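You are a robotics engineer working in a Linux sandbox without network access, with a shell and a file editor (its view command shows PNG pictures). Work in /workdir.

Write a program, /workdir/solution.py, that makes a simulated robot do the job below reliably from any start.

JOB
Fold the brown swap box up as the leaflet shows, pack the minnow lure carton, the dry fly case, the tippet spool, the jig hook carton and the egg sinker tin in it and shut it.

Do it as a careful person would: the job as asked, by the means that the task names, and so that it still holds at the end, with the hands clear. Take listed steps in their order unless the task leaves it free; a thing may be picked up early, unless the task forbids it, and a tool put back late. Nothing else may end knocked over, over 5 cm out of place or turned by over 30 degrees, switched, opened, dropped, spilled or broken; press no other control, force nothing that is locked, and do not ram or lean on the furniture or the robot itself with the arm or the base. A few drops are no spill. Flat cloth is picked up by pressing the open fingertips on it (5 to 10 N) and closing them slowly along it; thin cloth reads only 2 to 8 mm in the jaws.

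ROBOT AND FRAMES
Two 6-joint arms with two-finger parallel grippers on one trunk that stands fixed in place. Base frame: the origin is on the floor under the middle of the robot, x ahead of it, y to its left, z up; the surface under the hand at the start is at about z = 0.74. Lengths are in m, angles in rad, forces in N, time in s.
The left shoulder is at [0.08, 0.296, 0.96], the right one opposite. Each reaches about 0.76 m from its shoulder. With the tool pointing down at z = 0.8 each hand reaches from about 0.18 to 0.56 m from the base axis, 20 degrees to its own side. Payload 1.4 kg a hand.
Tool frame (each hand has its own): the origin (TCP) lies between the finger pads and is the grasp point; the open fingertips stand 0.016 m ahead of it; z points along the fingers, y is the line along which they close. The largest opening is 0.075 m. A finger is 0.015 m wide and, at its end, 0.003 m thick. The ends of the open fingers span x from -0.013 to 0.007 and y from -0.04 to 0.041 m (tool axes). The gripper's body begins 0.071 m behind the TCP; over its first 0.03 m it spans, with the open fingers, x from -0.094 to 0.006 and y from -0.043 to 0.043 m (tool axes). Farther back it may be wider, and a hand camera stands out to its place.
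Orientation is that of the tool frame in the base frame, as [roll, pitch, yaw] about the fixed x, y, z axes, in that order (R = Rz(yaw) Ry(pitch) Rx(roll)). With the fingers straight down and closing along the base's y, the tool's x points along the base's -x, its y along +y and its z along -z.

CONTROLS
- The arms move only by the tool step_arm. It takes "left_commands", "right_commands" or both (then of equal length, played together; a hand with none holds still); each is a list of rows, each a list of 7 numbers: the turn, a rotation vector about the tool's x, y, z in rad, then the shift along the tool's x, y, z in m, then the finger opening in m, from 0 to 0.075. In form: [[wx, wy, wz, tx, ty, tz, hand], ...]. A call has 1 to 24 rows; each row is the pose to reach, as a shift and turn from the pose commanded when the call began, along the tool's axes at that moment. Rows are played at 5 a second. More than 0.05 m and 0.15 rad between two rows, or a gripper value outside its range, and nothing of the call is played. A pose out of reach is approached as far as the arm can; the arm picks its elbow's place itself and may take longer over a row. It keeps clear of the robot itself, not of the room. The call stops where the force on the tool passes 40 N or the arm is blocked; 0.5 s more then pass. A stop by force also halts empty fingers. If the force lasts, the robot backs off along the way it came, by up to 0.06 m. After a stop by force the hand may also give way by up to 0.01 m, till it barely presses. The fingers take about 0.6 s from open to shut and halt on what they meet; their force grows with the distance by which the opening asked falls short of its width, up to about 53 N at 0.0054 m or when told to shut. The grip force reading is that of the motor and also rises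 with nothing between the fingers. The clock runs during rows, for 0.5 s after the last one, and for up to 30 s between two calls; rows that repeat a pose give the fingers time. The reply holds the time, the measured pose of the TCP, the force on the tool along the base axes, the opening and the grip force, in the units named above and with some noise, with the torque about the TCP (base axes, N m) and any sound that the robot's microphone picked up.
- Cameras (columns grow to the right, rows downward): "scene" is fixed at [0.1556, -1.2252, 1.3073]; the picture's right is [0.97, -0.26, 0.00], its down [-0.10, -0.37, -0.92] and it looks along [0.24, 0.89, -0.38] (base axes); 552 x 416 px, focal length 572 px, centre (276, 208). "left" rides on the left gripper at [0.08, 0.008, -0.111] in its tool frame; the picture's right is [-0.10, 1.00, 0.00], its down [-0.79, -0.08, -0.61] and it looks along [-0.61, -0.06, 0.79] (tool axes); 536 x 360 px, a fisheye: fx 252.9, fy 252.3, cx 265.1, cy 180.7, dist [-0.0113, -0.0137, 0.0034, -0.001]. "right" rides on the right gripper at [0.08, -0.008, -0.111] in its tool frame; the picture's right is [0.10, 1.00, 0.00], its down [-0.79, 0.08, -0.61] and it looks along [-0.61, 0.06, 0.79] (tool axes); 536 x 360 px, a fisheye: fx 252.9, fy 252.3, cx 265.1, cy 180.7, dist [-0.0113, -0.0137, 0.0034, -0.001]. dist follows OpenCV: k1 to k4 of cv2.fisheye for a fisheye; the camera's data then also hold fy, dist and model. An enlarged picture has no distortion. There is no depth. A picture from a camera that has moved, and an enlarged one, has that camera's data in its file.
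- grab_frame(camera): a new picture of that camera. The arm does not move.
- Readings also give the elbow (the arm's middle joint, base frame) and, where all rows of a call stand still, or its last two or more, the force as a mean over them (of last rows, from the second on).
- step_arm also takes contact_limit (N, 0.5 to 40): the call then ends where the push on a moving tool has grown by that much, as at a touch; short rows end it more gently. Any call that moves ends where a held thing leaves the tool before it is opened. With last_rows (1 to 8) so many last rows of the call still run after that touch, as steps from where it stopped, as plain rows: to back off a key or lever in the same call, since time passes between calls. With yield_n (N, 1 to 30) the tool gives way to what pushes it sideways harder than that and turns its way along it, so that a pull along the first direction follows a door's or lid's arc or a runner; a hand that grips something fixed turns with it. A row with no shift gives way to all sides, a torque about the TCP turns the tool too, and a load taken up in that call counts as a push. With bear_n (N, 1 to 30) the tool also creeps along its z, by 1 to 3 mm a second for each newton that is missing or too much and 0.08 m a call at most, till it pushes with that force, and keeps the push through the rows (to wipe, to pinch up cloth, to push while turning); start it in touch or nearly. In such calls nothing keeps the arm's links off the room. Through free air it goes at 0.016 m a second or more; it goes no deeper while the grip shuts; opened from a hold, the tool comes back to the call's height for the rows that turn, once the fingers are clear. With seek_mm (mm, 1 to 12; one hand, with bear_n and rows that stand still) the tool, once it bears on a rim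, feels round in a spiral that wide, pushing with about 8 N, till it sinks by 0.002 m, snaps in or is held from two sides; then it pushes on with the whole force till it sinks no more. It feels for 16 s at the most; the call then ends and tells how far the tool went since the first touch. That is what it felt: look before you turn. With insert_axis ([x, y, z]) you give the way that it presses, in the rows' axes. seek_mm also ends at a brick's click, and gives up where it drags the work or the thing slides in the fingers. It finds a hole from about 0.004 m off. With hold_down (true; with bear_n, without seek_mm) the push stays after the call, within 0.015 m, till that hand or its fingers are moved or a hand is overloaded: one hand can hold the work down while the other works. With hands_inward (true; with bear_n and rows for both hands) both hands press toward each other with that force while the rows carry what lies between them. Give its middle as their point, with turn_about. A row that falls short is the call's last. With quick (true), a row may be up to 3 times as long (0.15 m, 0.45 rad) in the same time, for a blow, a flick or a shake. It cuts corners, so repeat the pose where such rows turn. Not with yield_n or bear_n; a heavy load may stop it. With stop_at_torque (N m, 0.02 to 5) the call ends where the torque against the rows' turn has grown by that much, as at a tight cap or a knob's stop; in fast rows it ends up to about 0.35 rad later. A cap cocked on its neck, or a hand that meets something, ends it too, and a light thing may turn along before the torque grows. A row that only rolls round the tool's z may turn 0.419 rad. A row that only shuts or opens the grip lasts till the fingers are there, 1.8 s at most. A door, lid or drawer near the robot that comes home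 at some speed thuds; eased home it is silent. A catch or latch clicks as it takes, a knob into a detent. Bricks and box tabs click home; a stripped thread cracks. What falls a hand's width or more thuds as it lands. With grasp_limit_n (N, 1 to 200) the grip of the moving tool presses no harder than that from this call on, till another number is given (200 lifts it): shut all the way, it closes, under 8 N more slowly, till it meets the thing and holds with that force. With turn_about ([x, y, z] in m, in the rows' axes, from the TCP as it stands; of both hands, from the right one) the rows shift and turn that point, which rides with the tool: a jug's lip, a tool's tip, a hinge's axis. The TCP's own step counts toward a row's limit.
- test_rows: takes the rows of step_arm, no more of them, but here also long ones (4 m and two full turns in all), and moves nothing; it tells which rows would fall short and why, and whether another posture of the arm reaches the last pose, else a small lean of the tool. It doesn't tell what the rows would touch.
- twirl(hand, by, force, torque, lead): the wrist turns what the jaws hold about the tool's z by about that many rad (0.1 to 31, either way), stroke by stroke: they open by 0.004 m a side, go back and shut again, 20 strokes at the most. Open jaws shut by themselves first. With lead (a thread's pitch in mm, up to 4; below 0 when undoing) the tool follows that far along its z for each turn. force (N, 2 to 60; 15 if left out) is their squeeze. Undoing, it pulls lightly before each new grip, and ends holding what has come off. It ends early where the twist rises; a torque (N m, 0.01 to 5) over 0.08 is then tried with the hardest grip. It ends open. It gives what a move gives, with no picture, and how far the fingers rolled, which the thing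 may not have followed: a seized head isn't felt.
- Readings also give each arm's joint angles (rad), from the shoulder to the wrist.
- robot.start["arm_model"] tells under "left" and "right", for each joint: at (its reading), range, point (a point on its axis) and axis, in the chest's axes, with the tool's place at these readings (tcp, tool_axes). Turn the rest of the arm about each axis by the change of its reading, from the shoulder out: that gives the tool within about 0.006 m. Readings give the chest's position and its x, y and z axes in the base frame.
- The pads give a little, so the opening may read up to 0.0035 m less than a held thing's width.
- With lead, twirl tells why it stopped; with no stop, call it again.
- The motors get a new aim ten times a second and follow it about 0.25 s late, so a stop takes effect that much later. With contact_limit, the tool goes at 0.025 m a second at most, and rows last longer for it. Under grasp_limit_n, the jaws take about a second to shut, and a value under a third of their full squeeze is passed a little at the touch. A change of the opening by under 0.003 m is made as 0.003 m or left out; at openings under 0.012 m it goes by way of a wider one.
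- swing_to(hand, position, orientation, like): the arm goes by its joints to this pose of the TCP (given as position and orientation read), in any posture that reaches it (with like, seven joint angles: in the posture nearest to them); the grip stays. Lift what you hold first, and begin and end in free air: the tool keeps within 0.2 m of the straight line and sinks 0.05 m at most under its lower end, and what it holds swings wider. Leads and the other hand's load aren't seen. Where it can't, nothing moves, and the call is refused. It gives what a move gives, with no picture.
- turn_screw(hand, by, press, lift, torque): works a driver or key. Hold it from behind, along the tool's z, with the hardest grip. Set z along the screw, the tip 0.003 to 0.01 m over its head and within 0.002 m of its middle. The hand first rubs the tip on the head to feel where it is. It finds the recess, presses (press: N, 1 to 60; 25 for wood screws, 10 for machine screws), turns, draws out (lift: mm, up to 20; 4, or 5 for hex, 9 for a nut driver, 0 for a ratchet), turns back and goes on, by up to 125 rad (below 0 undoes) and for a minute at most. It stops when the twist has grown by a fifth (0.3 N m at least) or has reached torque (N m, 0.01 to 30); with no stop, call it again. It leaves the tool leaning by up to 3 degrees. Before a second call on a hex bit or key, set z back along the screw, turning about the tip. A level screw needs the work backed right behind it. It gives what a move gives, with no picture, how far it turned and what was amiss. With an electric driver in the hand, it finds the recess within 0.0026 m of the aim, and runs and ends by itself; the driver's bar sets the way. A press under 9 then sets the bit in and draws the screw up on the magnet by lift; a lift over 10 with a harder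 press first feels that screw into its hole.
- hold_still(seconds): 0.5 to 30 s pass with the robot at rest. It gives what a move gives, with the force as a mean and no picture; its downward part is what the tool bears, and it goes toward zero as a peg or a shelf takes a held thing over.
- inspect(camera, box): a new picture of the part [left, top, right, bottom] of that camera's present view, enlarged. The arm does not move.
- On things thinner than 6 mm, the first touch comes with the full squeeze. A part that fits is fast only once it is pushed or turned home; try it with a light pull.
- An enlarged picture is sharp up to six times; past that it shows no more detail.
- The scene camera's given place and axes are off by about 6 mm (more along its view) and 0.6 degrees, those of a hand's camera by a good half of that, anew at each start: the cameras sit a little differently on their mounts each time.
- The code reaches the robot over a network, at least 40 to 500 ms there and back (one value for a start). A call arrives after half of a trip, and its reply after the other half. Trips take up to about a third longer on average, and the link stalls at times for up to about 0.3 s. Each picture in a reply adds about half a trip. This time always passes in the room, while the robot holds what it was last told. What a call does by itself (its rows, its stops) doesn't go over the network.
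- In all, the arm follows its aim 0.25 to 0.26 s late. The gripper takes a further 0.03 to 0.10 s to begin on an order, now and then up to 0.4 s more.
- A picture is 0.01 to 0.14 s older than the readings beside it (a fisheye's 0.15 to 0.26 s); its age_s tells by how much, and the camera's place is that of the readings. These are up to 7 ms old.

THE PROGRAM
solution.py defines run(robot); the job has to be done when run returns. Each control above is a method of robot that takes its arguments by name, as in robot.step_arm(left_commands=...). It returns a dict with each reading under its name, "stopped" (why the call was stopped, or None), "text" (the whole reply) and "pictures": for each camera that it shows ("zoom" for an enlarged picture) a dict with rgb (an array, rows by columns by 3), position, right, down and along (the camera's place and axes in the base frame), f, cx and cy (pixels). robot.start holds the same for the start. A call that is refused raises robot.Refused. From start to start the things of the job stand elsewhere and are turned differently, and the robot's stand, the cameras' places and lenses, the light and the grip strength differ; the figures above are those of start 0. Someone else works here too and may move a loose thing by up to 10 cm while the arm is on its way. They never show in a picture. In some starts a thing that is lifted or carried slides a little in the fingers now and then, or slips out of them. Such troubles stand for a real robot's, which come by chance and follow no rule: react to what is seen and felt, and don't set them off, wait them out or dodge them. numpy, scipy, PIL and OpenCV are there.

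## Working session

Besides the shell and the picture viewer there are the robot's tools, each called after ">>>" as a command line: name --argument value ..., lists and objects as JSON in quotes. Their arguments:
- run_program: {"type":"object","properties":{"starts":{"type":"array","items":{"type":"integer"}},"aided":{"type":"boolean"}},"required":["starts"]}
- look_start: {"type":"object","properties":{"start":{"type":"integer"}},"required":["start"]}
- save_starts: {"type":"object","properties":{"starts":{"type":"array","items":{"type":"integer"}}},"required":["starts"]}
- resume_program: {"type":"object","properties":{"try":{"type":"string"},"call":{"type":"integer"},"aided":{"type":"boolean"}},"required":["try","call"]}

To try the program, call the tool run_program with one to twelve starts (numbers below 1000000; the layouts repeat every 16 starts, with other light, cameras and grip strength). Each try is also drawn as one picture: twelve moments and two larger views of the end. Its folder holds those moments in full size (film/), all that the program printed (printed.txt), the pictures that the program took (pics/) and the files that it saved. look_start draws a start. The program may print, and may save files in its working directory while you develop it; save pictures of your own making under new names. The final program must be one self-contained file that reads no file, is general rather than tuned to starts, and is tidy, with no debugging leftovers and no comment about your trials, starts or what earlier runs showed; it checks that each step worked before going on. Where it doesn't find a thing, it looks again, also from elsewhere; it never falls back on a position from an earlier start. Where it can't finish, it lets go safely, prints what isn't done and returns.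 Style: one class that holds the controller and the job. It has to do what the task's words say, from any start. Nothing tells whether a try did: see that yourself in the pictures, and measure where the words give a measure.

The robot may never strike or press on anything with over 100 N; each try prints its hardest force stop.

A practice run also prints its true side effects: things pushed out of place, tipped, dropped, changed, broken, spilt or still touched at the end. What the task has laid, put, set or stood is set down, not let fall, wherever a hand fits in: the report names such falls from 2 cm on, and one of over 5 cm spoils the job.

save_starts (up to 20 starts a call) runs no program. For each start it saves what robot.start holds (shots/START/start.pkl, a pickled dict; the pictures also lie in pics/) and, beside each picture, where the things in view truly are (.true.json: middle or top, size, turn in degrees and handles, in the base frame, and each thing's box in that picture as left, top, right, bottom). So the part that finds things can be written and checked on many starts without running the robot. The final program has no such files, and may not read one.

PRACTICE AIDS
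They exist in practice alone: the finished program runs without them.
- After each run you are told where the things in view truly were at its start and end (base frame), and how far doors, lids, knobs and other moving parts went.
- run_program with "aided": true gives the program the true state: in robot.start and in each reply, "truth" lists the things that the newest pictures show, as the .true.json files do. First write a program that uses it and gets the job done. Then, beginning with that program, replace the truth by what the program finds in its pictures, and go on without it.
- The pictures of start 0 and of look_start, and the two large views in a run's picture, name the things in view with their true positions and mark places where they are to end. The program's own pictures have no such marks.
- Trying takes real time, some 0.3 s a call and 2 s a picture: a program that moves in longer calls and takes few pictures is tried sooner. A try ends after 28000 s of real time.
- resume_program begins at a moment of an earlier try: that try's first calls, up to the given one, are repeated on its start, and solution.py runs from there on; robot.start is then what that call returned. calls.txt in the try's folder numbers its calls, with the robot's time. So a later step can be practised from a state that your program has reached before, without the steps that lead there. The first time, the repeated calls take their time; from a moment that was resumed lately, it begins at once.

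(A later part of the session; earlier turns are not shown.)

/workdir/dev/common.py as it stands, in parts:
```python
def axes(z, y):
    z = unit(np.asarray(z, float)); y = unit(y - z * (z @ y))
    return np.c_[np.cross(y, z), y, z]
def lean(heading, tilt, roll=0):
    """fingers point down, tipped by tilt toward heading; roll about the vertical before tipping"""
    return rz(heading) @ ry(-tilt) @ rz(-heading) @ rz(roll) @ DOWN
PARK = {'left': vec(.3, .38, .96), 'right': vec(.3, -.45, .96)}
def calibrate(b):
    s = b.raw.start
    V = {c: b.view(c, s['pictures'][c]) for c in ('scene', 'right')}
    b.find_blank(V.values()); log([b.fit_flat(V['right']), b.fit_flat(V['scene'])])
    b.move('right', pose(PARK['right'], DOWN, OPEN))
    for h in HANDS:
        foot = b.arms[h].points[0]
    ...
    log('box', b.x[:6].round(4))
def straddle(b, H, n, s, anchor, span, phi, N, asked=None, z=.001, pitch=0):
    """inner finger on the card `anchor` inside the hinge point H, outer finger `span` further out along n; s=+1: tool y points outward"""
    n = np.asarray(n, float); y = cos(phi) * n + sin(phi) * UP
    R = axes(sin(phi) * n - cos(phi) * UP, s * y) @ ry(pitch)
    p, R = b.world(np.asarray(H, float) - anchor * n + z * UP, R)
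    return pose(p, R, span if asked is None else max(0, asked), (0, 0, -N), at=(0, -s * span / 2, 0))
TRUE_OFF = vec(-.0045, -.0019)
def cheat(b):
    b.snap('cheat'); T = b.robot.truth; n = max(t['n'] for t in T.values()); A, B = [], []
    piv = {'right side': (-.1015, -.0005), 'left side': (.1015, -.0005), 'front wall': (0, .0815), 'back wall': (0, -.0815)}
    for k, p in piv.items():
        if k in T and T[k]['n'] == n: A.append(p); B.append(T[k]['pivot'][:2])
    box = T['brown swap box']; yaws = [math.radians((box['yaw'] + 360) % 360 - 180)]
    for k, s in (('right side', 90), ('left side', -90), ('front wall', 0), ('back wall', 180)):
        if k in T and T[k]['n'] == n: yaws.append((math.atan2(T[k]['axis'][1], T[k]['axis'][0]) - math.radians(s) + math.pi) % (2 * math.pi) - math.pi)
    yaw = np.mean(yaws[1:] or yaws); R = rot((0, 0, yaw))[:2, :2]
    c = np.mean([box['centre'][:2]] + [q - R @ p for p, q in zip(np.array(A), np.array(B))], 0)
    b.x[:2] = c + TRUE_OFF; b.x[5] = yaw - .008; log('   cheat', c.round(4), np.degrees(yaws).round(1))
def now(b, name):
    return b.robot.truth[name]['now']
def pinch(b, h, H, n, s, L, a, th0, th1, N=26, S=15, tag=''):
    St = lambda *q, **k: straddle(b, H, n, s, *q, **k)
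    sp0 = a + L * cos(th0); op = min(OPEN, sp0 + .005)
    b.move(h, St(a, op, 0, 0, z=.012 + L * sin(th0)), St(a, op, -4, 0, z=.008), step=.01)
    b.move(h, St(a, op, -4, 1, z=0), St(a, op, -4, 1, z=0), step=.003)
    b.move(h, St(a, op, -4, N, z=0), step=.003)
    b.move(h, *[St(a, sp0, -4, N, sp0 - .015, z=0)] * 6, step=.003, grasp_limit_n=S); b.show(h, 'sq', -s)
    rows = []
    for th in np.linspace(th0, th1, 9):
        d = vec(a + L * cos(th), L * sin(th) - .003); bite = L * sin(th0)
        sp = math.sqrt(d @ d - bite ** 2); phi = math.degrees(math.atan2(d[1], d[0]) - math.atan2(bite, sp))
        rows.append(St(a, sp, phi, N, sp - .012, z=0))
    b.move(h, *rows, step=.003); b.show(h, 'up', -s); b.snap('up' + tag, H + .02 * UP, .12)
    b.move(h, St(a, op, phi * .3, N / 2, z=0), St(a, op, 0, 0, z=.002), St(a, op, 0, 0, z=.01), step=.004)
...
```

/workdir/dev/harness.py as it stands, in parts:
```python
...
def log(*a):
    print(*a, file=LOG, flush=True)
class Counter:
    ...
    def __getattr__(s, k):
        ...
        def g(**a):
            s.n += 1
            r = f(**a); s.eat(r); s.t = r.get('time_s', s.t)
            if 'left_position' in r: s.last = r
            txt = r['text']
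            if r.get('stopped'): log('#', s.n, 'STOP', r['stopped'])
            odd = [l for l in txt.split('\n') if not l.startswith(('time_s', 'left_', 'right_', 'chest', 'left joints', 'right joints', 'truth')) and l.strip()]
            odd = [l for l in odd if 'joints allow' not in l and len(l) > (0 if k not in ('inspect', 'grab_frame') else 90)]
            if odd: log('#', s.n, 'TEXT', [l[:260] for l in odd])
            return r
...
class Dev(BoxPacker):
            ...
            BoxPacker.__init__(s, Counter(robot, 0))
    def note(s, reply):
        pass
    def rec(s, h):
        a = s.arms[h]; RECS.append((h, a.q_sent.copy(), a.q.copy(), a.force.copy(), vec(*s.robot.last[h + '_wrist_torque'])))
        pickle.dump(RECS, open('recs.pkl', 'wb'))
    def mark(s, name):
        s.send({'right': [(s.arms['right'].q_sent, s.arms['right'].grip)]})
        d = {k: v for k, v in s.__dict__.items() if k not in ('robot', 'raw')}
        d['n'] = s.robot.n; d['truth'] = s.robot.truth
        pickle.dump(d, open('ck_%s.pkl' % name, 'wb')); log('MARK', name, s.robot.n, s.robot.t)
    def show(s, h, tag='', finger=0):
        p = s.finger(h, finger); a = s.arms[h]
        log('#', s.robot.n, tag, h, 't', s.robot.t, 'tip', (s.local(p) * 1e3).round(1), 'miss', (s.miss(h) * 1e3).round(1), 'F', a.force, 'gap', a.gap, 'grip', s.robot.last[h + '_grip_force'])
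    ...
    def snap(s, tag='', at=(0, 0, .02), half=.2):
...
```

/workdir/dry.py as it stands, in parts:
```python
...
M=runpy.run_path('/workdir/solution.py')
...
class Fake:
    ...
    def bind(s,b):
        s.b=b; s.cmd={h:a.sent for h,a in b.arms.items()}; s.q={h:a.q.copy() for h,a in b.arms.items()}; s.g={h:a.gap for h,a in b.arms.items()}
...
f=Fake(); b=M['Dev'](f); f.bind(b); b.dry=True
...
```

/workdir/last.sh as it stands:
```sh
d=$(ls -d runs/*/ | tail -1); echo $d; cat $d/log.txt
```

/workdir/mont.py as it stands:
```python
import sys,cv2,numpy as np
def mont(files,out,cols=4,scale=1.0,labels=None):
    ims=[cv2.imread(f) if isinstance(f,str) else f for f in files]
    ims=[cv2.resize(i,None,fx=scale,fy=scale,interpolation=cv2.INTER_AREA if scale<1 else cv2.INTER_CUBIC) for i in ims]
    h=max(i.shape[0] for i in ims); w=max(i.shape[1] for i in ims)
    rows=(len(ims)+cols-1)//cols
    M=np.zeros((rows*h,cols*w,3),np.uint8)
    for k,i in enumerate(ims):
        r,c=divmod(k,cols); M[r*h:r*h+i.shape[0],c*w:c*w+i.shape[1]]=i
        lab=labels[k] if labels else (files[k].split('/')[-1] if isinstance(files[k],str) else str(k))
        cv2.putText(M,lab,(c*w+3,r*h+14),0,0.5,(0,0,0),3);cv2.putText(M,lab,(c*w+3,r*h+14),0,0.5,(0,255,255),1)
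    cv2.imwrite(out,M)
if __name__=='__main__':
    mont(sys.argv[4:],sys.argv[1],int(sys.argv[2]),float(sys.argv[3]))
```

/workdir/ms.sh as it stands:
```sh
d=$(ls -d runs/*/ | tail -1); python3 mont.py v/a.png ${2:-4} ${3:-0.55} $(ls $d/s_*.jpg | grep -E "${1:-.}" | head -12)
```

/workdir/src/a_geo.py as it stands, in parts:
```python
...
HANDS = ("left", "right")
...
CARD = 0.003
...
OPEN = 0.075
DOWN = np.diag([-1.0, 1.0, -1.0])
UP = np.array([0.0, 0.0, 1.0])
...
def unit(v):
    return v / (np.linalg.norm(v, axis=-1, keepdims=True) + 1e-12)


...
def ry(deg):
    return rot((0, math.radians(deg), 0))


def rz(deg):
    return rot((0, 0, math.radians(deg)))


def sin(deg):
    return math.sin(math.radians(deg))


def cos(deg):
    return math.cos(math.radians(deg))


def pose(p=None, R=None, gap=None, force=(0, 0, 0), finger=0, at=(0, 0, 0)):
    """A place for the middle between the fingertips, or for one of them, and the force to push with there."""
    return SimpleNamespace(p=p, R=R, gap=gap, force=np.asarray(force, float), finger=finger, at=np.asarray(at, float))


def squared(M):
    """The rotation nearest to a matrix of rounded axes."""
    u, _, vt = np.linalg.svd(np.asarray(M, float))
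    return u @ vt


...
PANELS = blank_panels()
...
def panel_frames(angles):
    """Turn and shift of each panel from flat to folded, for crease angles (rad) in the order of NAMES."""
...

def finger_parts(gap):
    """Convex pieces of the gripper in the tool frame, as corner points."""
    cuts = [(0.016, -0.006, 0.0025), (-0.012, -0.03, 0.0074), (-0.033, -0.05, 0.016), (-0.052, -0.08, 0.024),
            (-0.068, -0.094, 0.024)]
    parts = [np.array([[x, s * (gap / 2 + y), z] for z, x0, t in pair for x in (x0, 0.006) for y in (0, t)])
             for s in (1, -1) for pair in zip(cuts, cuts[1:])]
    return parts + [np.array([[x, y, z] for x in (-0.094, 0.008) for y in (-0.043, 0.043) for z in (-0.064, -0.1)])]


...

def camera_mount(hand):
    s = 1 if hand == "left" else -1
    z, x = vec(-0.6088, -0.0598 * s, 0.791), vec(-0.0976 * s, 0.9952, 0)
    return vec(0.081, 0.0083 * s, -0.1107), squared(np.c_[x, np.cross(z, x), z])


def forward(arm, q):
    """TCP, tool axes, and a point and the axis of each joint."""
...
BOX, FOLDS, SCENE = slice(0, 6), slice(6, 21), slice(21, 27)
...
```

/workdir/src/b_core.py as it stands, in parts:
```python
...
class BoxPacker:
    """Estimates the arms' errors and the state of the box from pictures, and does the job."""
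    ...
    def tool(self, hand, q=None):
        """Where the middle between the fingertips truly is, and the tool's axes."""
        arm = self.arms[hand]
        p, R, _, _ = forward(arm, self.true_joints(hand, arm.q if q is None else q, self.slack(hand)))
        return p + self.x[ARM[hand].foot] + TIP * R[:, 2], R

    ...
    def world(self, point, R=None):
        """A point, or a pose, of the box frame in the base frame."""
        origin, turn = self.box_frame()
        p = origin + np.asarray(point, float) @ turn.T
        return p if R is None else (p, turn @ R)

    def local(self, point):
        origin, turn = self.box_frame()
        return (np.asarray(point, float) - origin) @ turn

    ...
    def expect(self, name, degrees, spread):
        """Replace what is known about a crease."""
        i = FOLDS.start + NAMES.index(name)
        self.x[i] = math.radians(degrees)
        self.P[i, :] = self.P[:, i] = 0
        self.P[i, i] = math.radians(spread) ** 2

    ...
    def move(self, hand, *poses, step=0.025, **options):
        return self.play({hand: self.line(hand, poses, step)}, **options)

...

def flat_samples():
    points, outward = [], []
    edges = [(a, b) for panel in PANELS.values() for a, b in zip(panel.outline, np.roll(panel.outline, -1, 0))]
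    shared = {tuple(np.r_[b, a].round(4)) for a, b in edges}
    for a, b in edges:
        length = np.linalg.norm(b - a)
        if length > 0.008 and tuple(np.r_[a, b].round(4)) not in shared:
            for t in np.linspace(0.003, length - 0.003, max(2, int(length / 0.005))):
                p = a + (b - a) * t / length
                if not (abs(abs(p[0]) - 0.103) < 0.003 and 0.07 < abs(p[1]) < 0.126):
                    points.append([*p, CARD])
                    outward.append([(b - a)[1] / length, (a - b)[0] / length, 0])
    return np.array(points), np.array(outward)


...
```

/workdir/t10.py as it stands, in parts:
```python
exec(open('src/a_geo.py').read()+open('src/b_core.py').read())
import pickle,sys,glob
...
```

>>> resume_program --try "022_start15" --call 121 --aided true

```text
start 15: the program ran to its end; ended at 221 s after 58 calls; force stops 1, the hardest at 40 N; side effects: swap box is still touched; picture: runs/023_start15/film.png
truly, at the start (base frame, m): brown swap box middle [0.4, -0.09, 0.741], turned -180.0 degrees; minnow lure carton middle [0.505, 0.23, 0.76], turned -90.0 degrees; brown swap box inside top [0.4, -0.092, 0.743], turned -180.0 degrees; dry fly case middle [0.42, 0.27, 0.757], turned -90.0 degrees; tippet spool middle [0.49, 0.136, 0.757], turned 102.0 degrees; jig hook carton middle [0.42, 0.178, 0.757], turned -90.0 degrees; egg sinker tin middle [0.339, 0.27, 0.758], turned 23.0 degrees; brown swap box right side middle [0.277, -0.09, 0.741], turned to 0.0 degrees (shut 90.0, open 0.0); brown swap box right front ear middle [0.277, 0.015, 0.741], turned to -0.0 degrees (shut 90.0, open 0.0); brown swap box front wall middle [0.4, 0.013, 0.741], turned to -0.0 degrees (shut 90.0, open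 0.0); brown swap box right back ear middle [0.277, -0.193, 0.741], turned to 0.0 degrees (shut 90.0, open 0.0); brown swap box wall top middle [0.4, 0.038, 0.741], turned to -0.0 degrees (shut 90.0, open 0.0); brown swap box inner wall middle [0.4, 0.062, 0.741], turned to 0.0 degrees (shut 90.0, open 0.0); brown swap box back wall middle [0.4, -0.194, 0.741], turned to -0.0 degrees (shut 90.0, open 0.0); swap goods board middle [0.4, 0.23, 0.744], turned -90.0 degrees; brown swap box right lid wing middle [0.287, -0.294, 0.741], turned to 0.0 degrees (shut 90.0, open 0.0)
truly, at the end (base frame, m): brown swap box middle [0.424, -0.098, 0.741], turned 177.0 degrees; minnow lure carton middle [0.505, 0.23, 0.76], turned -90.0 degrees; brown swap box inside top [0.424, -0.1, 0.743], turned 177.0 degrees; dry fly case middle [0.42, 0.27, 0.757], turned -90.0 degrees; tippet spool middle [0.49, 0.136, 0.757], turned 102.0 degrees; jig hook carton middle [0.42, 0.178, 0.757], turned -90.0 degrees; egg sinker tin middle [0.339, 0.27, 0.758], turned 23.0 degrees; brown swap box front wall middle [0.428, 0.005, 0.742], turned to 0.1 degrees (shut 90.0, open 0.0); brown swap box wall top middle [0.43, 0.03, 0.742], turned to -0.0 degrees (shut 90.0, open 0.0); brown swap box right side middle [0.32, -0.093, 0.763], turned to 82.9 degrees (shut 90.0, open 0.0); brown swap box right back ear middle [0.312, -0.195, 0.762], turned to -6.6 degrees (shut 90.0, open 0.0); brown swap box inner wall middle [0.431, 0.054, 0.742], turned to -0.0 degrees (shut 90.0, open 0.0); brown swap box left front ear middle [0.551, 0.002, 0.742], turned to 0.1 degrees (shut 90.0, open 0.0); brown swap box left side middle [0.547, -0.104, 0.742], turned to 0.2 degrees (shut 90.0, open 0.0); brown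 swap box right front ear middle [0.321, 0.012, 0.762], turned to -6.6 degrees (shut 90.0, open 0.0); brown swap box back wall middle [0.419, -0.201, 0.742], turned to 0.0 degrees (shut 90.0, open 0.0)
truly, parts that move: brown swap box right side turns from 90 (shut) to 0 (open) degrees: 0 at the start, 0 to 143.6 on the way, 82.9 at the end; brown swap box right front ear turns from 90 (shut) to 0 (open) degrees: -0 at the start, -20.5 to -0 on the way, -6.6 at the end; brown swap box front wall turns from 90 (shut) to 0 (open) degrees: -0 at the start, -0 to 0.2 on the way, 0.1 at the end; brown swap box right back ear turns from 90 (shut) to 0 (open) degrees: 0 at the start, -20.5 to 0 on the way, -6.6 at the end; brown swap box wall top turns from 90 (shut) to 0 (open) degrees: -0 at the start, -0 to -0 on the way, -0 at the end; brown swap box inner wall turns from 90 (shut) to 0 (open) degrees: 0 at the start, 0 to 0 on the way, -0 at the end; brown swap box back wall turns from 90 (shut) to 0 (open) degrees: -0 at the start, -0.2 to 0.1 on the way, 0 at the end; brown swap box right lid wing turns from 90 (shut) to 0 (open) degrees: 0 at the start, 0 to 0 on the way, 0 at the end
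```

```bash
cd /workdir && sh last.sh | cut -c1-260; sh ms.sh 'th|top' 4 0.7
```

```text
runs/023_start15/
# 123 STOP stopped in row 5 (right hand): the force on the tool passed its limit at 40 N (the readings are from after the stop); the commanded pose is now the measured one
# 123 TEXT ['stops so far: 1, the hardest at 40 N', 'stopped in row 5 (right hand): the force on the tool passed its limit at 40 N (the readings are from after the stop); the commanded pose is now the measured one']
# 124 STOP stopped in row 2 (right hand): the held thing left the tool; the commanded pose is now the measured one
# 124 TEXT ['stops so far: 1, the hardest at 40 N', 'stopped in row 2 (right hand): the held thing left the tool; the commanded pose is now the measured one']
    cheat {'Nside': 85.3} ([0.415, -0.096, 0.742], 178.0, 0)
   cheat [ 0.4151 -0.0956] [-2.  -2.3 -2.3 -2.3]
# 126 TEXT ['stops so far: 1, the hardest at 40 N']
# 127 TEXT ['stops so far: 1, the hardest at 40 N']
# 128 TEXT ['stops so far: 1, the hardest at 40 N']
# 129 TEXT ['stops so far: 1, the hardest at 40 N']
# 129 hold left t 180.3 tip [21.6 52.  -9.4] miss [ -8.3   2.4 -10.4] F [-0.2 -1.4 26.1] gap 0.0 grip 38.9
    cheat {'Nside': 42.9} ([0.423, -0.098, 0.741], 177.0, 0)
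   cheat [ 0.4232 -0.0976] [-3.  -2.9 -2.9 -2.9 -2.9]
# 131 TEXT ['stops so far: 1, the hardest at 40 N']
MARK held 131 181.3
# 132 TEXT ['stops so far: 1, the hardest at 40 N']
# 133 TEXT ['stops so far: 1, the hardest at 40 N']
th 55 F 2.0 lag 5.6
# 133 th54 right t 184.4 tip [-138.1  -47.2   23.9] miss [-4.9 -1.9 -3.1] F [-1.5  0.2 -1.3] gap 0.0 grip 34.7
    th54 {'Nside': 43.8} ([0.423, -0.098, 0.741], 177.0, 0)
# 135 TEXT ['stops so far: 1, the hardest at 40 N']
th 67 F 4.3 lag 6.6
# 135 th66 right t 185.9 tip [-131.9  -47.3   29.7] miss [-6.6 -1.9 -0.7] F [-8.6 -5.6  3.3] gap 0.0 grip 34.7
    th66 {'Nside': 54.9} ([0.423, -0.098, 0.741], 177.0, 0)
# 137 TEXT ['stops so far: 1, the hardest at 40 N']
th 79 F 5.8 lag 4.3
# 137 th78 right t 187.4 tip [-121.2  -47.9   35.3] miss [-4.6 -2.6  2.9] F [-8.  -2.8  4.2] gap 0.0 grip 34.6
    th78 {'Nside': 69.7} ([0.423, -0.098, 0.741], 177.0, 0)
# 139 TEXT ['stops so far: 1, the hardest at 40 N']
th 91 F 3.7 lag -5.9
# 139 th90 right t 188.8 tip [-99.9 -46.8  36.2] miss [ 6.  -2.2  3.2] F [-7.5 -3.6  3.5] gap 0.0 grip 34.8
    th90 {'Nside': 98.7} ([0.423, -0.098, 0.741], 177.0, 0)
# 141 TEXT ['stops so far: 1, the hardest at 40 N']
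th 103 F 3.9 lag 0.5
# 141 th102 right t 190.1 tip [-99.6 -46.1  32.8] miss [-0.6 -1.1 -0.5] F [-6.4 -3.2  2.9] gap 0.0 grip 34.6
    th102 {'Nside': 102.0} ([0.423, -0.098, 0.741], 177.0, 0)
# 143 TEXT ['stops so far: 1, the hardest at 40 N']
th 115 F 4.7 lag 2.3
# 143 th114 right t 191.4 tip [-95.3 -45.8  30.6] miss [-3.2 -0.6 -1.4] F [-8.  -3.2  3.2] gap 0.0 grip 34.7
    th114 {'Nside': 109.4} ([0.423, -0.098, 0.741], 177.0, 0)
# 145 TEXT ['stops so far: 1, the hardest at 40 N']
th 127 F 4.8 lag 0.3
# 145 th126 right t 192.7 tip [-88.1 -45.7  26.7] miss [-2.4 -0.5 -2.7] F [-6.7 -2.1  6.2] gap 0.0 grip 34.8
    th126 {'Nside': 123.7} ([0.423, -0.098, 0.741], 177.0, 0)
# 147 TEXT ['stops so far: 1, the hardest at 40 N']
th 139 F 5.0 lag 0.5
# 147 th138 right t 193.9 tip [-83.3 -45.5  23.2] miss [-3.4 -0.3 -2.3] F [-8.9 -2.4  8.7] gap 0.0 grip 35.4
    th138 {'Nside': 134.8, 'Nfront ear': -1.1, 'Nback ear': -1.1} ([0.423, -0.098, 0.741], 177.0, 0)
# 149 TEXT ['stops so far: 1, the hardest at 40 N']
th 140 F 5.4 lag 1.1
# 149 th140 right t 195.0 tip [-83.4 -45.5  23.2] miss [-4.  -0.3 -1.9] F [-6.3 -2.4  5.5] gap 0.0 grip 34.9
    th140 {'Nside': 134.9, 'Nfront ear': -1.3, 'Nback ear': -1.3} ([0.423, -0.098, 0.741], 177.0, 0)
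# 151 TEXT ['stops so far: 1, the hardest at 40 N']
# 151 top right t 196.1 tip [-82.8 -45.9  22.8] miss [-3.4 -0.7 -2.2] F [-7.7 -1.6  6.9] gap 0.0 grip 35.0
    top {'Nside': 135.9, 'Nfront ear': -2.9, 'Nback ear': -2.9} ([0.423, -0.098, 0.741], 177.0, 0)
# 153 TEXT ['stops so far: 1, the hardest at 40 N']
# 154 TEXT ['stops so far: 1, the hardest at 40 N']
    cheat {'Nside': 75.2, 'Nfront ear': -1.2, 'Nback ear': -1.2} ([0.423, -0.098, 0.741], 177.0, 0)
   cheat [ 0.4234 -0.0976] [-3.  -2.9 -2.9 -2.9 -2.9]
# 156 TEXT ['stops so far: 1, the hardest at 40 N']
MARK top140 156 201.7
# 157 TEXT ['stops so far: 1, the hardest at 40 N']
# 158 TEXT ['stops so far: 1, the hardest at 40 N']
th 87 F 1.9 lag 5.3
# 158 th87 right t 204.9 tip [-115.9  -44.7   29.9] miss [-5.3  0.6 -3. ] F [-6.7 -3.3  3.2] gap 0.0 grip 34.7
    th87 {'Nside': 82.9, 'Nfront ear': -1.2, 'Nback ear': -1.2} ([0.423, -0.098, 0.741], 177.0, 0)
# 160 TEXT ['stops so far: 1, the hardest at 40 N']
th 99 F 2.4 lag 1.5
# 160 th99 right t 206.6 tip [-103.   -44.9   31.4] miss [-1.9  0.2 -2. ] F [-7.3 -3.2  0.2] gap 0.0 grip 34.6
    th99 {'Nside': 99.6, 'Nfront ear': -1.2, 'Nback ear': -1.2} ([0.423, -0.098, 0.741], 177.0, 0)
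# 162 TEXT ['stops so far: 1, the hardest at 40 N']
th 111 F 3.2 lag 2.4
# 162 th111 right t 207.8 tip [-97.8 -45.9  29.7] miss [-3.6 -0.7 -2.8] F [-5.6  0.3  4. ] gap 0.0 grip 34.4
    th111 {'Nside': 106.9, 'Nfront ear': -1.2, 'Nback ear': -1.2} ([0.423, -0.098, 0.741], 177.0, 0)
# 164 TEXT ['stops so far: 1, the hardest at 40 N']
th 123 F 3.5 lag 0.9
# 164 th123 right t 209.1 tip [-90.3 -45.2  27.8] miss [-2.7 -0.  -2.5] F [-7.3 -2.5  1.9] gap 0.0 grip 35.2
    th123 {'Nside': 120.7, 'Nfront ear': -1.2, 'Nback ear': -1.2} ([0.424, -0.098, 0.741], 177.0, 0)
# 166 TEXT ['stops so far: 1, the hardest at 40 N']
th 135 F 3.6 lag 0.1
# 166 th135 right t 210.3 tip [-85.3 -45.6  23.2] miss [-3.7 -0.4 -3.5] F [-6.3 -3.1  2.6] gap 0.0 grip 35.0
    th135 {'Nside': 133.4, 'Nfront ear': -1.2, 'Nback ear': -1.2} ([0.424, -0.098, 0.741], 177.0, 0)
# 168 TEXT ['stops so far: 1, the hardest at 40 N']
th 147 F 5.0 lag 4.2
# 168 th147 right t 211.6 tip [-83.9 -45.   22.3] miss [-7.4  0.5  0.2] F [-6.9 -2.1  6.2] gap 0.0 grip 34.7
    th147 {'Nside': 136.0, 'Nfront ear': -3.1, 'Nback ear': -3.1} ([0.424, -0.098, 0.741], 177.0, 0)
# 170 TEXT ['stops so far: 1, the hardest at 40 N']
th 159 F 7.6 lag 7.4
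# 170 th159 right t 212.9 tip [-82.3 -45.3  20.6] miss [-9.9  0.3  4.2] F [-6.5 -1.6 11.2] gap 0.0 grip 34.6
    th159 {'Nside': 139.0, 'Nfront ear': -9.3, 'Nback ear': -9.3} ([0.424, -0.098, 0.741], 177.0, 0)
# 172 TEXT ['stops so far: 1, the hardest at 40 N']
th 160 F 9.6 lag 5.7
# 172 th160 right t 213.9 tip [-81.5 -45.1  18.7] miss [-9.3  0.4  2.7] F [-7.3 -2.8 13. ] gap 0.0 grip 35.5
    th160 {'Nside': 142.3, 'Nfront ear': -16.6, 'Nback ear': -16.5} ([0.424, -0.098, 0.741], 177.0, 0)
# 174 TEXT ['stops so far: 1, the hardest at 40 N']
# 174 top right t 215.0 tip [-80.7 -45.1  17.9] miss [-8.5  0.4  1.9] F [-6.3 -1.1 14.8] gap 0.0 grip 34.7
    top {'Nside': 143.6, 'Nfront ear': -20.5, 'Nback ear': -20.5} ([0.424, -0.098, 0.741], 177.0, 0)
# 176 TEXT ['stops so far: 1, the hardest at 40 N']
# 177 TEXT ['stops so far: 1, the hardest at 40 N']
    cheat {'Nside': 82.9, 'Nfront ear': -6.6, 'Nback ear': -6.6} ([0.424, -0.098, 0.741], 177.0, 0)
   cheat [ 0.4236 -0.0976] [-3.  -2.9 -2.9 -2.9 -2.9]
# 179 TEXT ['stops so far: 1, the hardest at 40 N']
MARK top160 179 220.5
```

View /workdir/v/a.png

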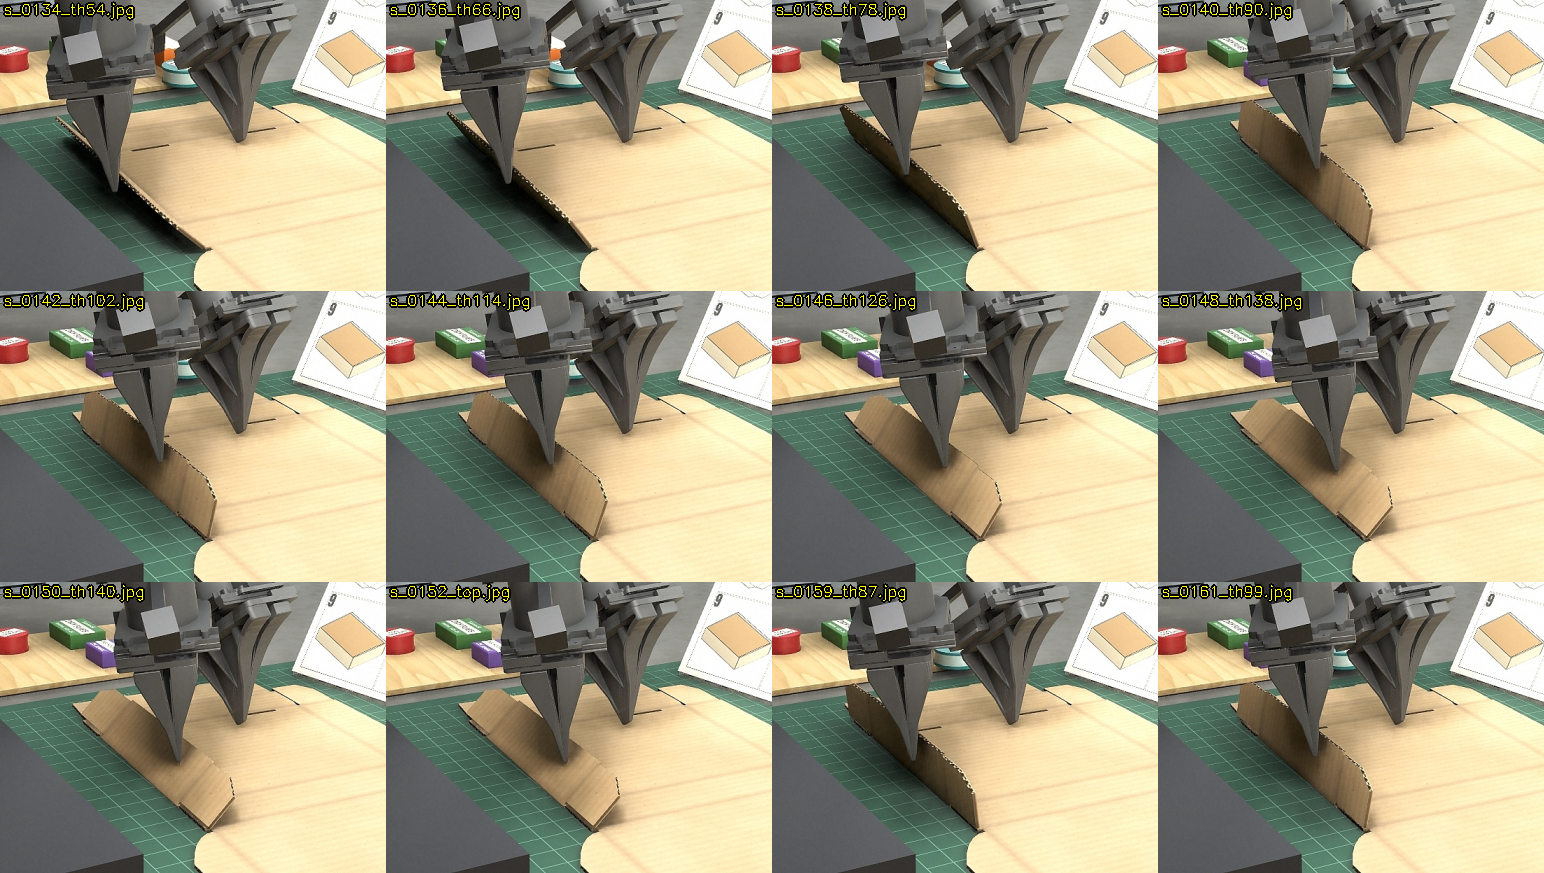

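```bash
cd /workdir && cat mk.py dry.py
```

```text
import sys,base64,zlib,glob,pickle
# mk.py exp.py [ckfile]
src=''.join(open(f).read() for f in sorted(glob.glob('src/*.py')))
ck=''
if len(sys.argv)>2:
    raw=open(sys.argv[2],'rb').read(); ck=base64.b85encode(zlib.compress(raw)).decode(); print('resume at call',pickle.loads(raw)['n'])
open('solution.py','w').write(src+'\nCHECK = %r\n'%ck+open('dev/harness.py').read()+open('dev/common.py').read()+open(sys.argv[1]).read())
"""dry run of solution.py on ideal kinematics: dry.py [start]"""
import sys,os,pickle,numpy as np,runpy
from scipy.spatial.transform import Rotation
os.makedirs('/tmp/dry',exist_ok=True); os.system('rm -f /tmp/dry/*'); os.chdir('/tmp/dry')
M=runpy.run_path('/workdir/solution.py')
start=pickle.load(open('/workdir/shots/%s/start.pkl'%(sys.argv[1] if len(sys.argv)>1 else 15),'rb'))
class Fake:
    Refused=RuntimeError
    def __init__(s): s.start=start; s.t=0
    def bind(s,b):
        s.b=b; s.cmd={h:a.sent for h,a in b.arms.items()}; s.q={h:a.q.copy() for h,a in b.arms.items()}; s.g={h:a.gap for h,a in b.arms.items()}
    def reply(s):
        r=dict(text='',stopped=None,time_s=round(s.t,1))
        for h in s.cmd:
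            r[h+'_position']=s.cmd[h][0]; r[h+'_orientation']=Rotation.from_matrix(s.cmd[h][1]).as_euler('xyz'); r[h+'_joint angles']=np.insert(s.q[h],2,0)
            r[h+'_finger_gap']=s.g[h]; r[h+'_ft_force']=[0,0,0]; r[h+'_wrist_torque']=[0,0,0]; r[h+'_grip_force']=0
        return r
    def step_arm(s,**k):
        for h in s.cmd:
            rows=k.get(h+'_commands')
            if not rows: continue
            p0,R0=s.cmd[h]; last=np.zeros(6); s.t+=.2*len(rows)+.7
            for r in rows:
                r=np.array(r); assert np.linalg.norm(r[3:6]-last[3:])<=.05 and np.linalg.norm(M['unrot'](M['rot'](r[:3])@M['rot'](last[:3]).T))<=.15,('row too long',r,last); last=r[:6]
                s.cmd[h]=(p0+R0@r[3:6],R0@M['rot'](r[:3])); s.q[h],_=M['inverse'](s.b.arms[h],*s.cmd[h],s.q[h]); s.g[h]=r[6]
        return s.reply()
    def hold_still(s,**k): return s.reply()
    def grab_frame(s,camera): return dict(text='',pictures={camera:start['pictures'][camera]})
    def inspect(s,camera,box): return dict(text='',pictures={'zoom':start['pictures'][camera]})
f=Fake(); b=M['Dev'](f); f.bind(b); b.dry=True
b.fit_flat=lambda v:0.; b.settle=lambda *a,**k:None; b.mark=lambda n:None
M['main'](b); print('dry ok',b.robot.n,'calls',round(f.t),'s')
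```

```bash
cd /workdir && python3 - <<'E'
s=open('src/b_core.py').read()
i=s.index('\n\ndef flat_samples'); tail=s[i:]; open('src/b_core.py','w').write(s[:i].rstrip('\n')+'\n')
a=open('src/a_geo.py').read()
a=a.replace("\n\ndef finger_parts", tail.rstrip('\n')+"\n\n\ndef finger_parts",1)
a=a.replace("def squared(M):",'''def axes(z, y):
    """Tool axes with the fingers along z, closing as nearly along y as they can."""
    z = unit(np.asarray(z, float))
    y = unit(y - z * (z @ y))
    return np.c_[np.cross(y, z), y, z]


def lean(heading, tilt, roll=0):
    """Tool axes: fingers down, rolled about the vertical, then tipped so that they point toward a heading."""
    return rz(heading) @ ry(-tilt) @ rz(roll - heading) @ DOWN


def squared(M):''')
a=a.replace("def camera_mount(hand):",'''def arm_balls(arm, q, gap):
    """Centres and radii of balls that cover the gripper, the wrist and the forearm."""
    p, R, points, _ = forward(arm, q)
    half = gap / 2
    hand = [(x, s * (half + y), z, r) for s in (1, -1) for x, y, z, r in (
        (0, .002, .012, .006), (-.008, .003, -.004, .013), (-.002, .007, -.03, .011), (-.028, .007, -.03, .016),
        (-.008, .011, -.052, .016), (-.04, .011, -.052, .016), (-.07, .011, -.058, .016))]
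    hand += [(x, y, -.083, .023) for x in (-.075, -.044, -.01) for y in (-.028, 0, .028)]
    hand += [(-.044, 0, z, .036) for z in (-.125, -.16, -.195)] + [(.01, 0, -.125, .02), (.05, 0, -.13, .02), (.09, 0, -.125, .03)]
    hand = np.array(hand)
    links = [points[i] + (points[i + 1] - points[i]) * t for i, n in ((2, 6), (3, 2), (4, 1)) for t in np.arange(1, n + 1) / n]
    return np.r_[p + hand[:, :3] @ R.T, links], np.r_[hand[:, 3], [0.042] * len(links)]


def camera_mount(hand):''')
open('src/a_geo.py','w').write(a)
c=open('dev/common.py').read()
c=c[c.index('PARK ='):]
c=c.replace("b.x[:2] = c + TRUE_OFF;","""
    for k, t in T.items():
        if k in TN and t['n'] == n: b.expect(TN[k], t['now'], 1)
    b.x[:2] = c + TRUE_OFF;""").replace("0)\n    \n","0)\n")
c=c.replace("def cheat(b):\n    b.snap('cheat');","""TN = {'front wall': 'front', 'wall top': 'top', 'inner wall': 'inner', 'back wall': 'back', 'lid': 'lid', 'lid flap': 'flap'}
for _a, _k in (('right', 'N'), ('left', 'F')):
    TN.update({_a + ' side': 'side' + _k, _a + ' front ear': 'fear' + _k, _a + ' back ear': 'bear' + _k, _a + ' lid wing': 'wing' + _k})
def cheat(b, tag='cheat', at=(0, 0, .02), half=.2):
    b.snap(tag, at, half);""")
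c=c.replace("; log('   cheat', c.round(4), np.degrees(yaws).round(1))","")
c=c[:c.index('def straddle')]+c[c.index('TRUE_OFF ='):c.index('def pinch')]
open('dev/common.py','w').write(c)
h=open('dev/harness.py').read()
h=h.replace("'right joints', 'truth')","'right joints', 'truth', 'stops so far', 'stopped in')").replace("r['stopped'])\n","r['stopped'][:90])\n")
h=h.replace("    def note(s, reply):\n        pass\n","""    def note(s, reply):
        pass
    def line(s, hand, poses, step):
        rows = BoxPacker.line(s, hand, poses, step)
        c = min(s.clearance(hand, q, g) for q, g, _ in rows)
        if c < .015: log('   clearance', hand, round(c * 1e3), 'at call', s.robot.n + 1)
        return rows
""")
open('dev/harness.py','w').write(h)
E
cat > src/c_fold.py <<'E'

    # ------------------------------------------------------------------ creases

    def clearance(self, hand, q, gap):
        """Room between an arm at these joint angles and the other one where it is."""
        other = self.arms[HANDS[hand == "left"]]
        (a, ra), (b, rb) = arm_balls(self.arms[hand], q, gap), arm_balls(other, other.q, other.gap)
        return (np.linalg.norm(a[:, None] - b, axis=2) - ra[:, None] - rb).min()

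    def crease(self, name, along=0.0):
        """A point on a crease, its axis, and where its panel points when flat and when folded square."""
        panel = PANELS[name]
        R, t = panel_frames(self.x[FOLDS])[panel.parent]
        point, R = self.world(R @ (panel.pivot + along * np.abs(panel.axis)) + t, R)
        axis, up = R @ panel.axis, R[:, 2]
        crease = SimpleNamespace(point=point, axis=axis, out=np.cross(up, axis), up=up)
        crease.radial = lambda angle: cos(angle) * crease.out + sin(angle) * up
        crease.onward = lambda angle: cos(angle) * up - sin(angle) * crease.out
        return crease

    def hold(self, hand, spot, R, force=28):
        """Pin the box to the table with the shut fingertips."""
        self.move(hand, pose(self.world((*spot, 0.08)), R, 0), pose(self.world((*spot, 0.013))))
        self.move(hand, pose(self.world((*spot, 0.001)), force=-UP), pose(force=-UP), step=0.004)
        self.move(hand, pose(force=-force * UP))

    def unhold(self, hand, rise=0.08):
        self.move(hand, pose())
        self.move(hand, pose(self.tool(hand)[0] + rise * UP))

    def pinch(self, hand, name, along, length, outer, start, end, inset=0.028, pitch=0, press=26, squeeze=15):
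        """Raise a panel that lies on the table: one finger stands on the card inside the crease, the other
        grips the panel's edge against it, and the hand rolls about the first."""
        crease = self.crease(name, along)
        anchor = crease.point - inset * crease.out - CARD / 2 * UP

        def straddle(span, roll, force, gap=None, rise=0.0):
            R = axes(-crease.onward(roll), outer * crease.radial(roll)) @ ry(pitch)
            return pose(anchor + rise * UP, R, span if gap is None else gap, -force * UP, at=(0, -outer * span / 2, 0))

        span, bite = inset + length * cos(start), length * sin(start)
        wide = min(OPEN, span + 0.006)
        self.move(hand, straddle(wide, 0, 0, rise=0.06))
        self.move(hand, straddle(wide, 0, 0, rise=0.012 + bite), straddle(wide, -4, 0, rise=0.008), step=0.01)
        self.move(hand, *[straddle(wide, -4, 1)] * 2, step=0.003)
        self.move(hand, straddle(wide, -4, press), step=0.003)
        self.move(hand, *[straddle(span, -4, press, span - 0.015)] * 6, step=0.003, grasp_limit_n=squeeze)
        rows = []
        for angle in np.linspace(start, end, 9):
            x, z = inset + length * cos(angle), length * sin(angle) - CARD
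            span = math.sqrt(x * x + z * z - bite * bite)
            roll = math.degrees(math.atan2(z, x) - math.atan2(bite, span))
            rows.append(straddle(span, roll, press, span - 0.012))
        self.move(hand, *rows, step=0.003)
        self.probe(hand, "pinch")
        self.move(hand, straddle(wide, 0.3 * roll, press / 2), straddle(wide, 0, 0, rise=0.002), step=0.004)
        self.move(hand, straddle(wide, 0, 0, rise=0.06))

    def touch(self, crease, length, R, angle, force, bite=0.011):
        """The pose in which the shut fingers bear on a panel's outer face at an angle, pushing it on."""
        radial, onward = crease.radial(angle), crease.onward(angle)
        finger = R[:, 2] - crease.axis * (R[:, 2] @ crease.axis)
        share, finger = np.linalg.norm(finger), unit(finger)
        face = np.cross(crease.axis, -finger)
        shape = np.array([[x, y, z] for x, y, z in ((.006, .003, 0), (-.006, .003, 0), (.006, .005, -bite), (-.006 - .8 * bite, .005, -bite))
                          for y in (y, -y)]) @ R.T
        if finger @ onward < 0:
            tip = crease.point + (length - bite) * radial - (CARD / 2 + (shape[:4] @ onward).max()) * onward
            return pose(tip, R, 0, force * onward)
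        tip = crease.point + length * radial - CARD / 2 * onward + bite * share * finger - (shape[4:] @ face).max() * face
        tip[2] = max(tip[2], self.x[2] + 0.004)
        push = unit(onward + 2 * face)
        return pose(tip, R, 0, force * push / max(0.6, push @ onward))

    def probe(self, hand, tag):
        pass
E
cat >> dev/common.py <<'E'
def _probe(s, hand, tag, at=None, half=.13):
    s.show(hand, tag); s.snap(tag, s.local(s.tool(hand)[0]) if at is None else at, half)
Dev.probe = _probe
E
cat > exp/e13.py <<'E'
def main(b):
    h = 'right'
    b.unhold('left'); b.move(h, pose(b.world((0, -.08, .14))))
    b.move('left', pose(b.world((-.03, .1, .12))))
    b.hold('left', (-.03, .05), lean(-80, 35, -80)); cheat(b); b.mark('held')
    b.move(h, pose(b.world((.1, -.05, .1)), lean(0, 0, -90), OPEN))
    b.pinch(h, 'sideF', -.045, .043, 1, 0, 22, pitch=10); cheat(b)
    b.pinch(h, 'sideF', -.045, .043, 1, b.angle('sideF'), 40, pitch=10); cheat(b); b.mark('pinched')
    R = lean(90, 10, -90); c = b.crease('sideF', -.045); th = b.angle('sideF')
    p0 = b.touch(c, .043, R, th, 0).p + .007 * c.out
    b.move(h, pose(p0 + .05 * UP, R, 0), pose(p0 + .01 * UP)); b.move(h, pose(p0), b.touch(c, .043, R, th, 1), step=.004); b.probe(h, 'touch')
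    for top, F in ((40, 3.5), (70, 4.5), (100, 4.5), (135, 5), (145, 9)):
        b.move(h, *[b.touch(c, .043, R, a, F) for a in np.linspace(th, top, 6)[1:]], step=.003); th = top; b.probe(h, 'th%d' % top)
    b.move(h, b.touch(c, .043, R, 110, 2), b.touch(c, .043, R, 80, 0), b.touch(c, .043, R, 60, 0), step=.005); b.move(h, pose(b.tool(h)[0] + .06 * UP)); cheat(b); b.mark('far')
E
python3 mk.py exp/e13.py runs/023_start15/ck_top160.pkl && python3 - <<'E'
import re
s=open('/workdir/dry.py').read()
if 'b.robot.truth' not in s:
    s=s.replace("f=Fake(); b=M['Dev'](f); f.bind(b)","f=Fake(); b=M['Dev'](f); f.bind(b); M['main'].__globals__['cheat']=lambda b,*a,**k:None; b.robot.truth")
    s+="os.system('grep clearance log.txt')\n"
open('/workdir/dry.py','w').write(s)
E
python3 dry.py
```

```text
resume at call 179
   clearance right -3 at call 182
   clearance left 12 at call 183
   clearance left 9 at call 184
dry ok 221 calls 71 s
```

```bash
cd /workdir && sed -i "s/b.move(h, pose(b.world((0, -.08, .14))))/b.move(h, pose(b.world((-.1, -.13, .12))), pose(b.world((.03, -.15, .12))))/" exp/e13.py && python3 mk.py exp/e13.py runs/023_start15/ck_top160.pkl && python3 dry.py
```

```text
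resume at call 179
dry ok 221 calls 72 s
```

>>> resume_program --try "023_start15" --call 179 --aided true

```text
start 15: the program ran to its end; ended at 298 s after 49 calls; force stops 1, the hardest at 40 N; side effects: swap box is still touched; picture: runs/024_start15/film.png
truly, at the start (base frame, m): brown swap box middle [0.4, -0.09, 0.741], turned -180.0 degrees; minnow lure carton middle [0.505, 0.23, 0.76], turned -90.0 degrees; brown swap box inside top [0.4, -0.092, 0.743], turned -180.0 degrees; dry fly case middle [0.42, 0.27, 0.757], turned -90.0 degrees; tippet spool middle [0.49, 0.136, 0.757], turned 102.0 degrees; jig hook carton middle [0.42, 0.178, 0.757], turned -90.0 degrees; egg sinker tin middle [0.339, 0.27, 0.758], turned 23.0 degrees; brown swap box right side middle [0.277, -0.09, 0.741], turned to 0.0 degrees (shut 90.0, open 0.0); brown swap box right front ear middle [0.277, 0.015, 0.741], turned to -0.0 degrees (shut 90.0, open 0.0); brown swap box front wall middle [0.4, 0.013, 0.741], turned to -0.0 degrees (shut 90.0, open 0.0); brown swap box right back ear middle [0.277, -0.193, 0.741], turned to 0.0 degrees (shut 90.0, open 0.0); brown swap box wall top middle [0.4, 0.038, 0.741], turned to -0.0 degrees (shut 90.0, open 0.0); brown swap box inner wall middle [0.4, 0.062, 0.741], turned to 0.0 degrees (shut 90.0, open 0.0); brown swap box back wall middle [0.4, -0.194, 0.741], turned to -0.0 degrees (shut 90.0, open 0.0); swap goods board middle [0.4, 0.23, 0.744], turned -90.0 degrees; brown swap box right lid wing middle [0.287, -0.294, 0.741], turned to 0.0 degrees (shut 90.0, open 0.0)
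truly, at the end (base frame, m): brown swap box middle [0.425, -0.099, 0.741], turned 177.0 degrees; minnow lure carton middle [0.505, 0.23, 0.76], turned -90.0 degrees; brown swap box inside top [0.425, -0.1, 0.743], turned 177.0 degrees; dry fly case middle [0.42, 0.27, 0.757], turned -90.0 degrees; tippet spool middle [0.49, 0.136, 0.757], turned 102.0 degrees; jig hook carton middle [0.42, 0.178, 0.757], turned -90.0 degrees; egg sinker tin middle [0.339, 0.27, 0.758], turned 23.0 degrees; brown swap box front wall middle [0.43, 0.005, 0.742], turned to 0.1 degrees (shut 90.0, open 0.0); brown swap box wall top middle [0.431, 0.029, 0.742], turned to -0.0 degrees (shut 90.0, open 0.0); brown swap box right front ear middle [0.323, 0.011, 0.762], turned to -6.6 degrees (shut 90.0, open 0.0); brown swap box right side middle [0.321, -0.094, 0.763], turned to 82.9 degrees (shut 90.0, open 0.0); brown swap box inner wall middle [0.432, 0.054, 0.742], turned to -0.0 degrees (shut 90.0, open 0.0); brown swap box left side middle [0.548, -0.104, 0.741], turned to 0.0 degrees (shut 90.0, open 0.0); brown swap box left back ear middle [0.543, -0.207, 0.742], turned to 0.0 degrees (shut 90.0, open 0.0); brown swap box back wall middle [0.42, -0.202, 0.742], turned to 0.0 degrees (shut 90.0, open 0.0); brown swap box left front ear middle [0.553, 0.001, 0.742], turned to 0.1 degrees (shut 90.0, open 0.0)
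truly, parts that move: brown swap box right side turns from 90 (shut) to 0 (open) degrees: 0 at the start, 0 to 143.6 on the way, 82.9 at the end; brown swap box right front ear turns from 90 (shut) to 0 (open) degrees: -0 at the start, -20.5 to -0 on the way, -6.6 at the end; brown swap box front wall turns from 90 (shut) to 0 (open) degrees: -0 at the start, -0 to 0.2 on the way, 0.1 at the end; brown swap box right back ear turns from 90 (shut) to 0 (open) degrees: 0 at the start, -20.5 to 0 on the way, -6.6 at the end; brown swap box wall top turns from 90 (shut) to 0 (open) degrees: -0 at the start, -0 to -0 on the way, -0 at the end; brown swap box inner wall turns from 90 (shut) to 0 (open) degrees: 0 at the start, 0 to 0 on the way, -0 at the end; brown swap box back wall turns from 90 (shut) to 0 (open) degrees: -0 at the start, -0.2 to -0 on the way, 0 at the end; brown swap box right lid wing turns from 90 (shut) to 0 (open) degrees: 0 at the start, 0 to 0 on the way, 0 at the end
```

```bash
cd /workdir && sh last.sh | cut -c1-220; sh ms.sh 'pinch|touch|th|cheat' 4 0.7
```

```text
runs/024_start15/
    cheat {'Nside': 82.9, 'Nfront ear': -6.6} ([0.424, -0.099, 0.741], 177.0, 0)
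MARK held 188 234.9
# 196 pinch right t 253.4 tip [103.1 -49.   -1.1] miss [-4.6 -3.7 -7.6] F [ 3.5 -1.  23.3] gap 0.0572 grip 0.0
    pinch {'Nside': 82.9, 'Nfront ear': -6.6} ([0.425, -0.099, 0.741], 177.0, 0)
    cheat {'Nside': 82.9, 'Nfront ear': -6.6} ([0.425, -0.099, 0.741], 177.0, 0)
   clearance right 11 at call 206
# 206 pinch right t 269.8 tip [100.  -49.6   4.6] miss [-4.2 -4.4 -7.7] F [ 4.5  0.  22. ] gap 0.0551 grip 0.0
    pinch {'Nside': 82.9, 'Nfront ear': -6.6} ([0.425, -0.099, 0.741], 177.0, 0)
    cheat {'Nside': 82.9, 'Nfront ear': -6.6} ([0.425, -0.099, 0.741], 177.0, 0)
MARK pinched 211 275.0
# 213 touch right t 278.7 tip [133.5 -45.2   0.1] miss [ 0.  -0.2  1.1] F [12.4  1.1 -2.5] gap 0.0212 grip 0.1
    touch {'Nside': 82.9, 'Nfront ear': -6.6} ([0.425, -0.099, 0.741], 177.0, 0)
# 215 th40 right t 281.6 tip [113.1 -41.6  15.7] miss [-15.6   4.3  -3. ] F [ 3.2 -0.5 -0.8] gap 0.0 grip 39.5
    th40 {'Nside': 82.9, 'Nfront ear': -6.6} ([0.425, -0.099, 0.741], 177.0, 0)
# 217 th70 right t 284.5 tip [ 82.6 -43.6  19.7] miss [-34.4   3.4 -10.2] F [ 3.7  0.9 -1.8] gap 0.0 grip 39.3
    th70 {'Nside': 82.9, 'Nfront ear': -6.6} ([0.425, -0.099, 0.741], 177.0, 0)
# 219 th100 right t 287.1 tip [ 59.6 -45.7  18. ] miss [-41.1   1.7 -15.2] F [ 6.5  0.7 -1.6] gap 0.0 grip 39.6
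    th100 {'Nside': 82.9, 'Nfront ear': -6.6} ([0.425, -0.099, 0.741], 177.0, 0)
# 221 th135 right t 290.1 tip [ 23.7 -48.9   3.4] miss [-53.8  -0.7 -18.7] F [ 5.2  0.3 -1.2] gap 0.0 grip 39.0
    th135 {'Nside': 82.9, 'Nfront ear': -6.6, 'Nback ear': -6.6} ([0.425, -0.099, 0.741], 177.0, 0)
# 223 th145 right t 292.1 tip [-13.2 -52.4   0.8] miss [-85.8  -2.4 -15.7] F [ 0.6 -0.7  1.4] gap 0.0 grip 38.9
    th145 {'Nside': 82.9, 'Nfront ear': -6.6, 'Nback ear': -6.6} ([0.425, -0.099, 0.741], 177.0, 0)
    cheat {'Nside': 82.9, 'Nfront ear': -6.6} ([0.425, -0.099, 0.741], 177.0, 0)
MARK far 228 297.9
```

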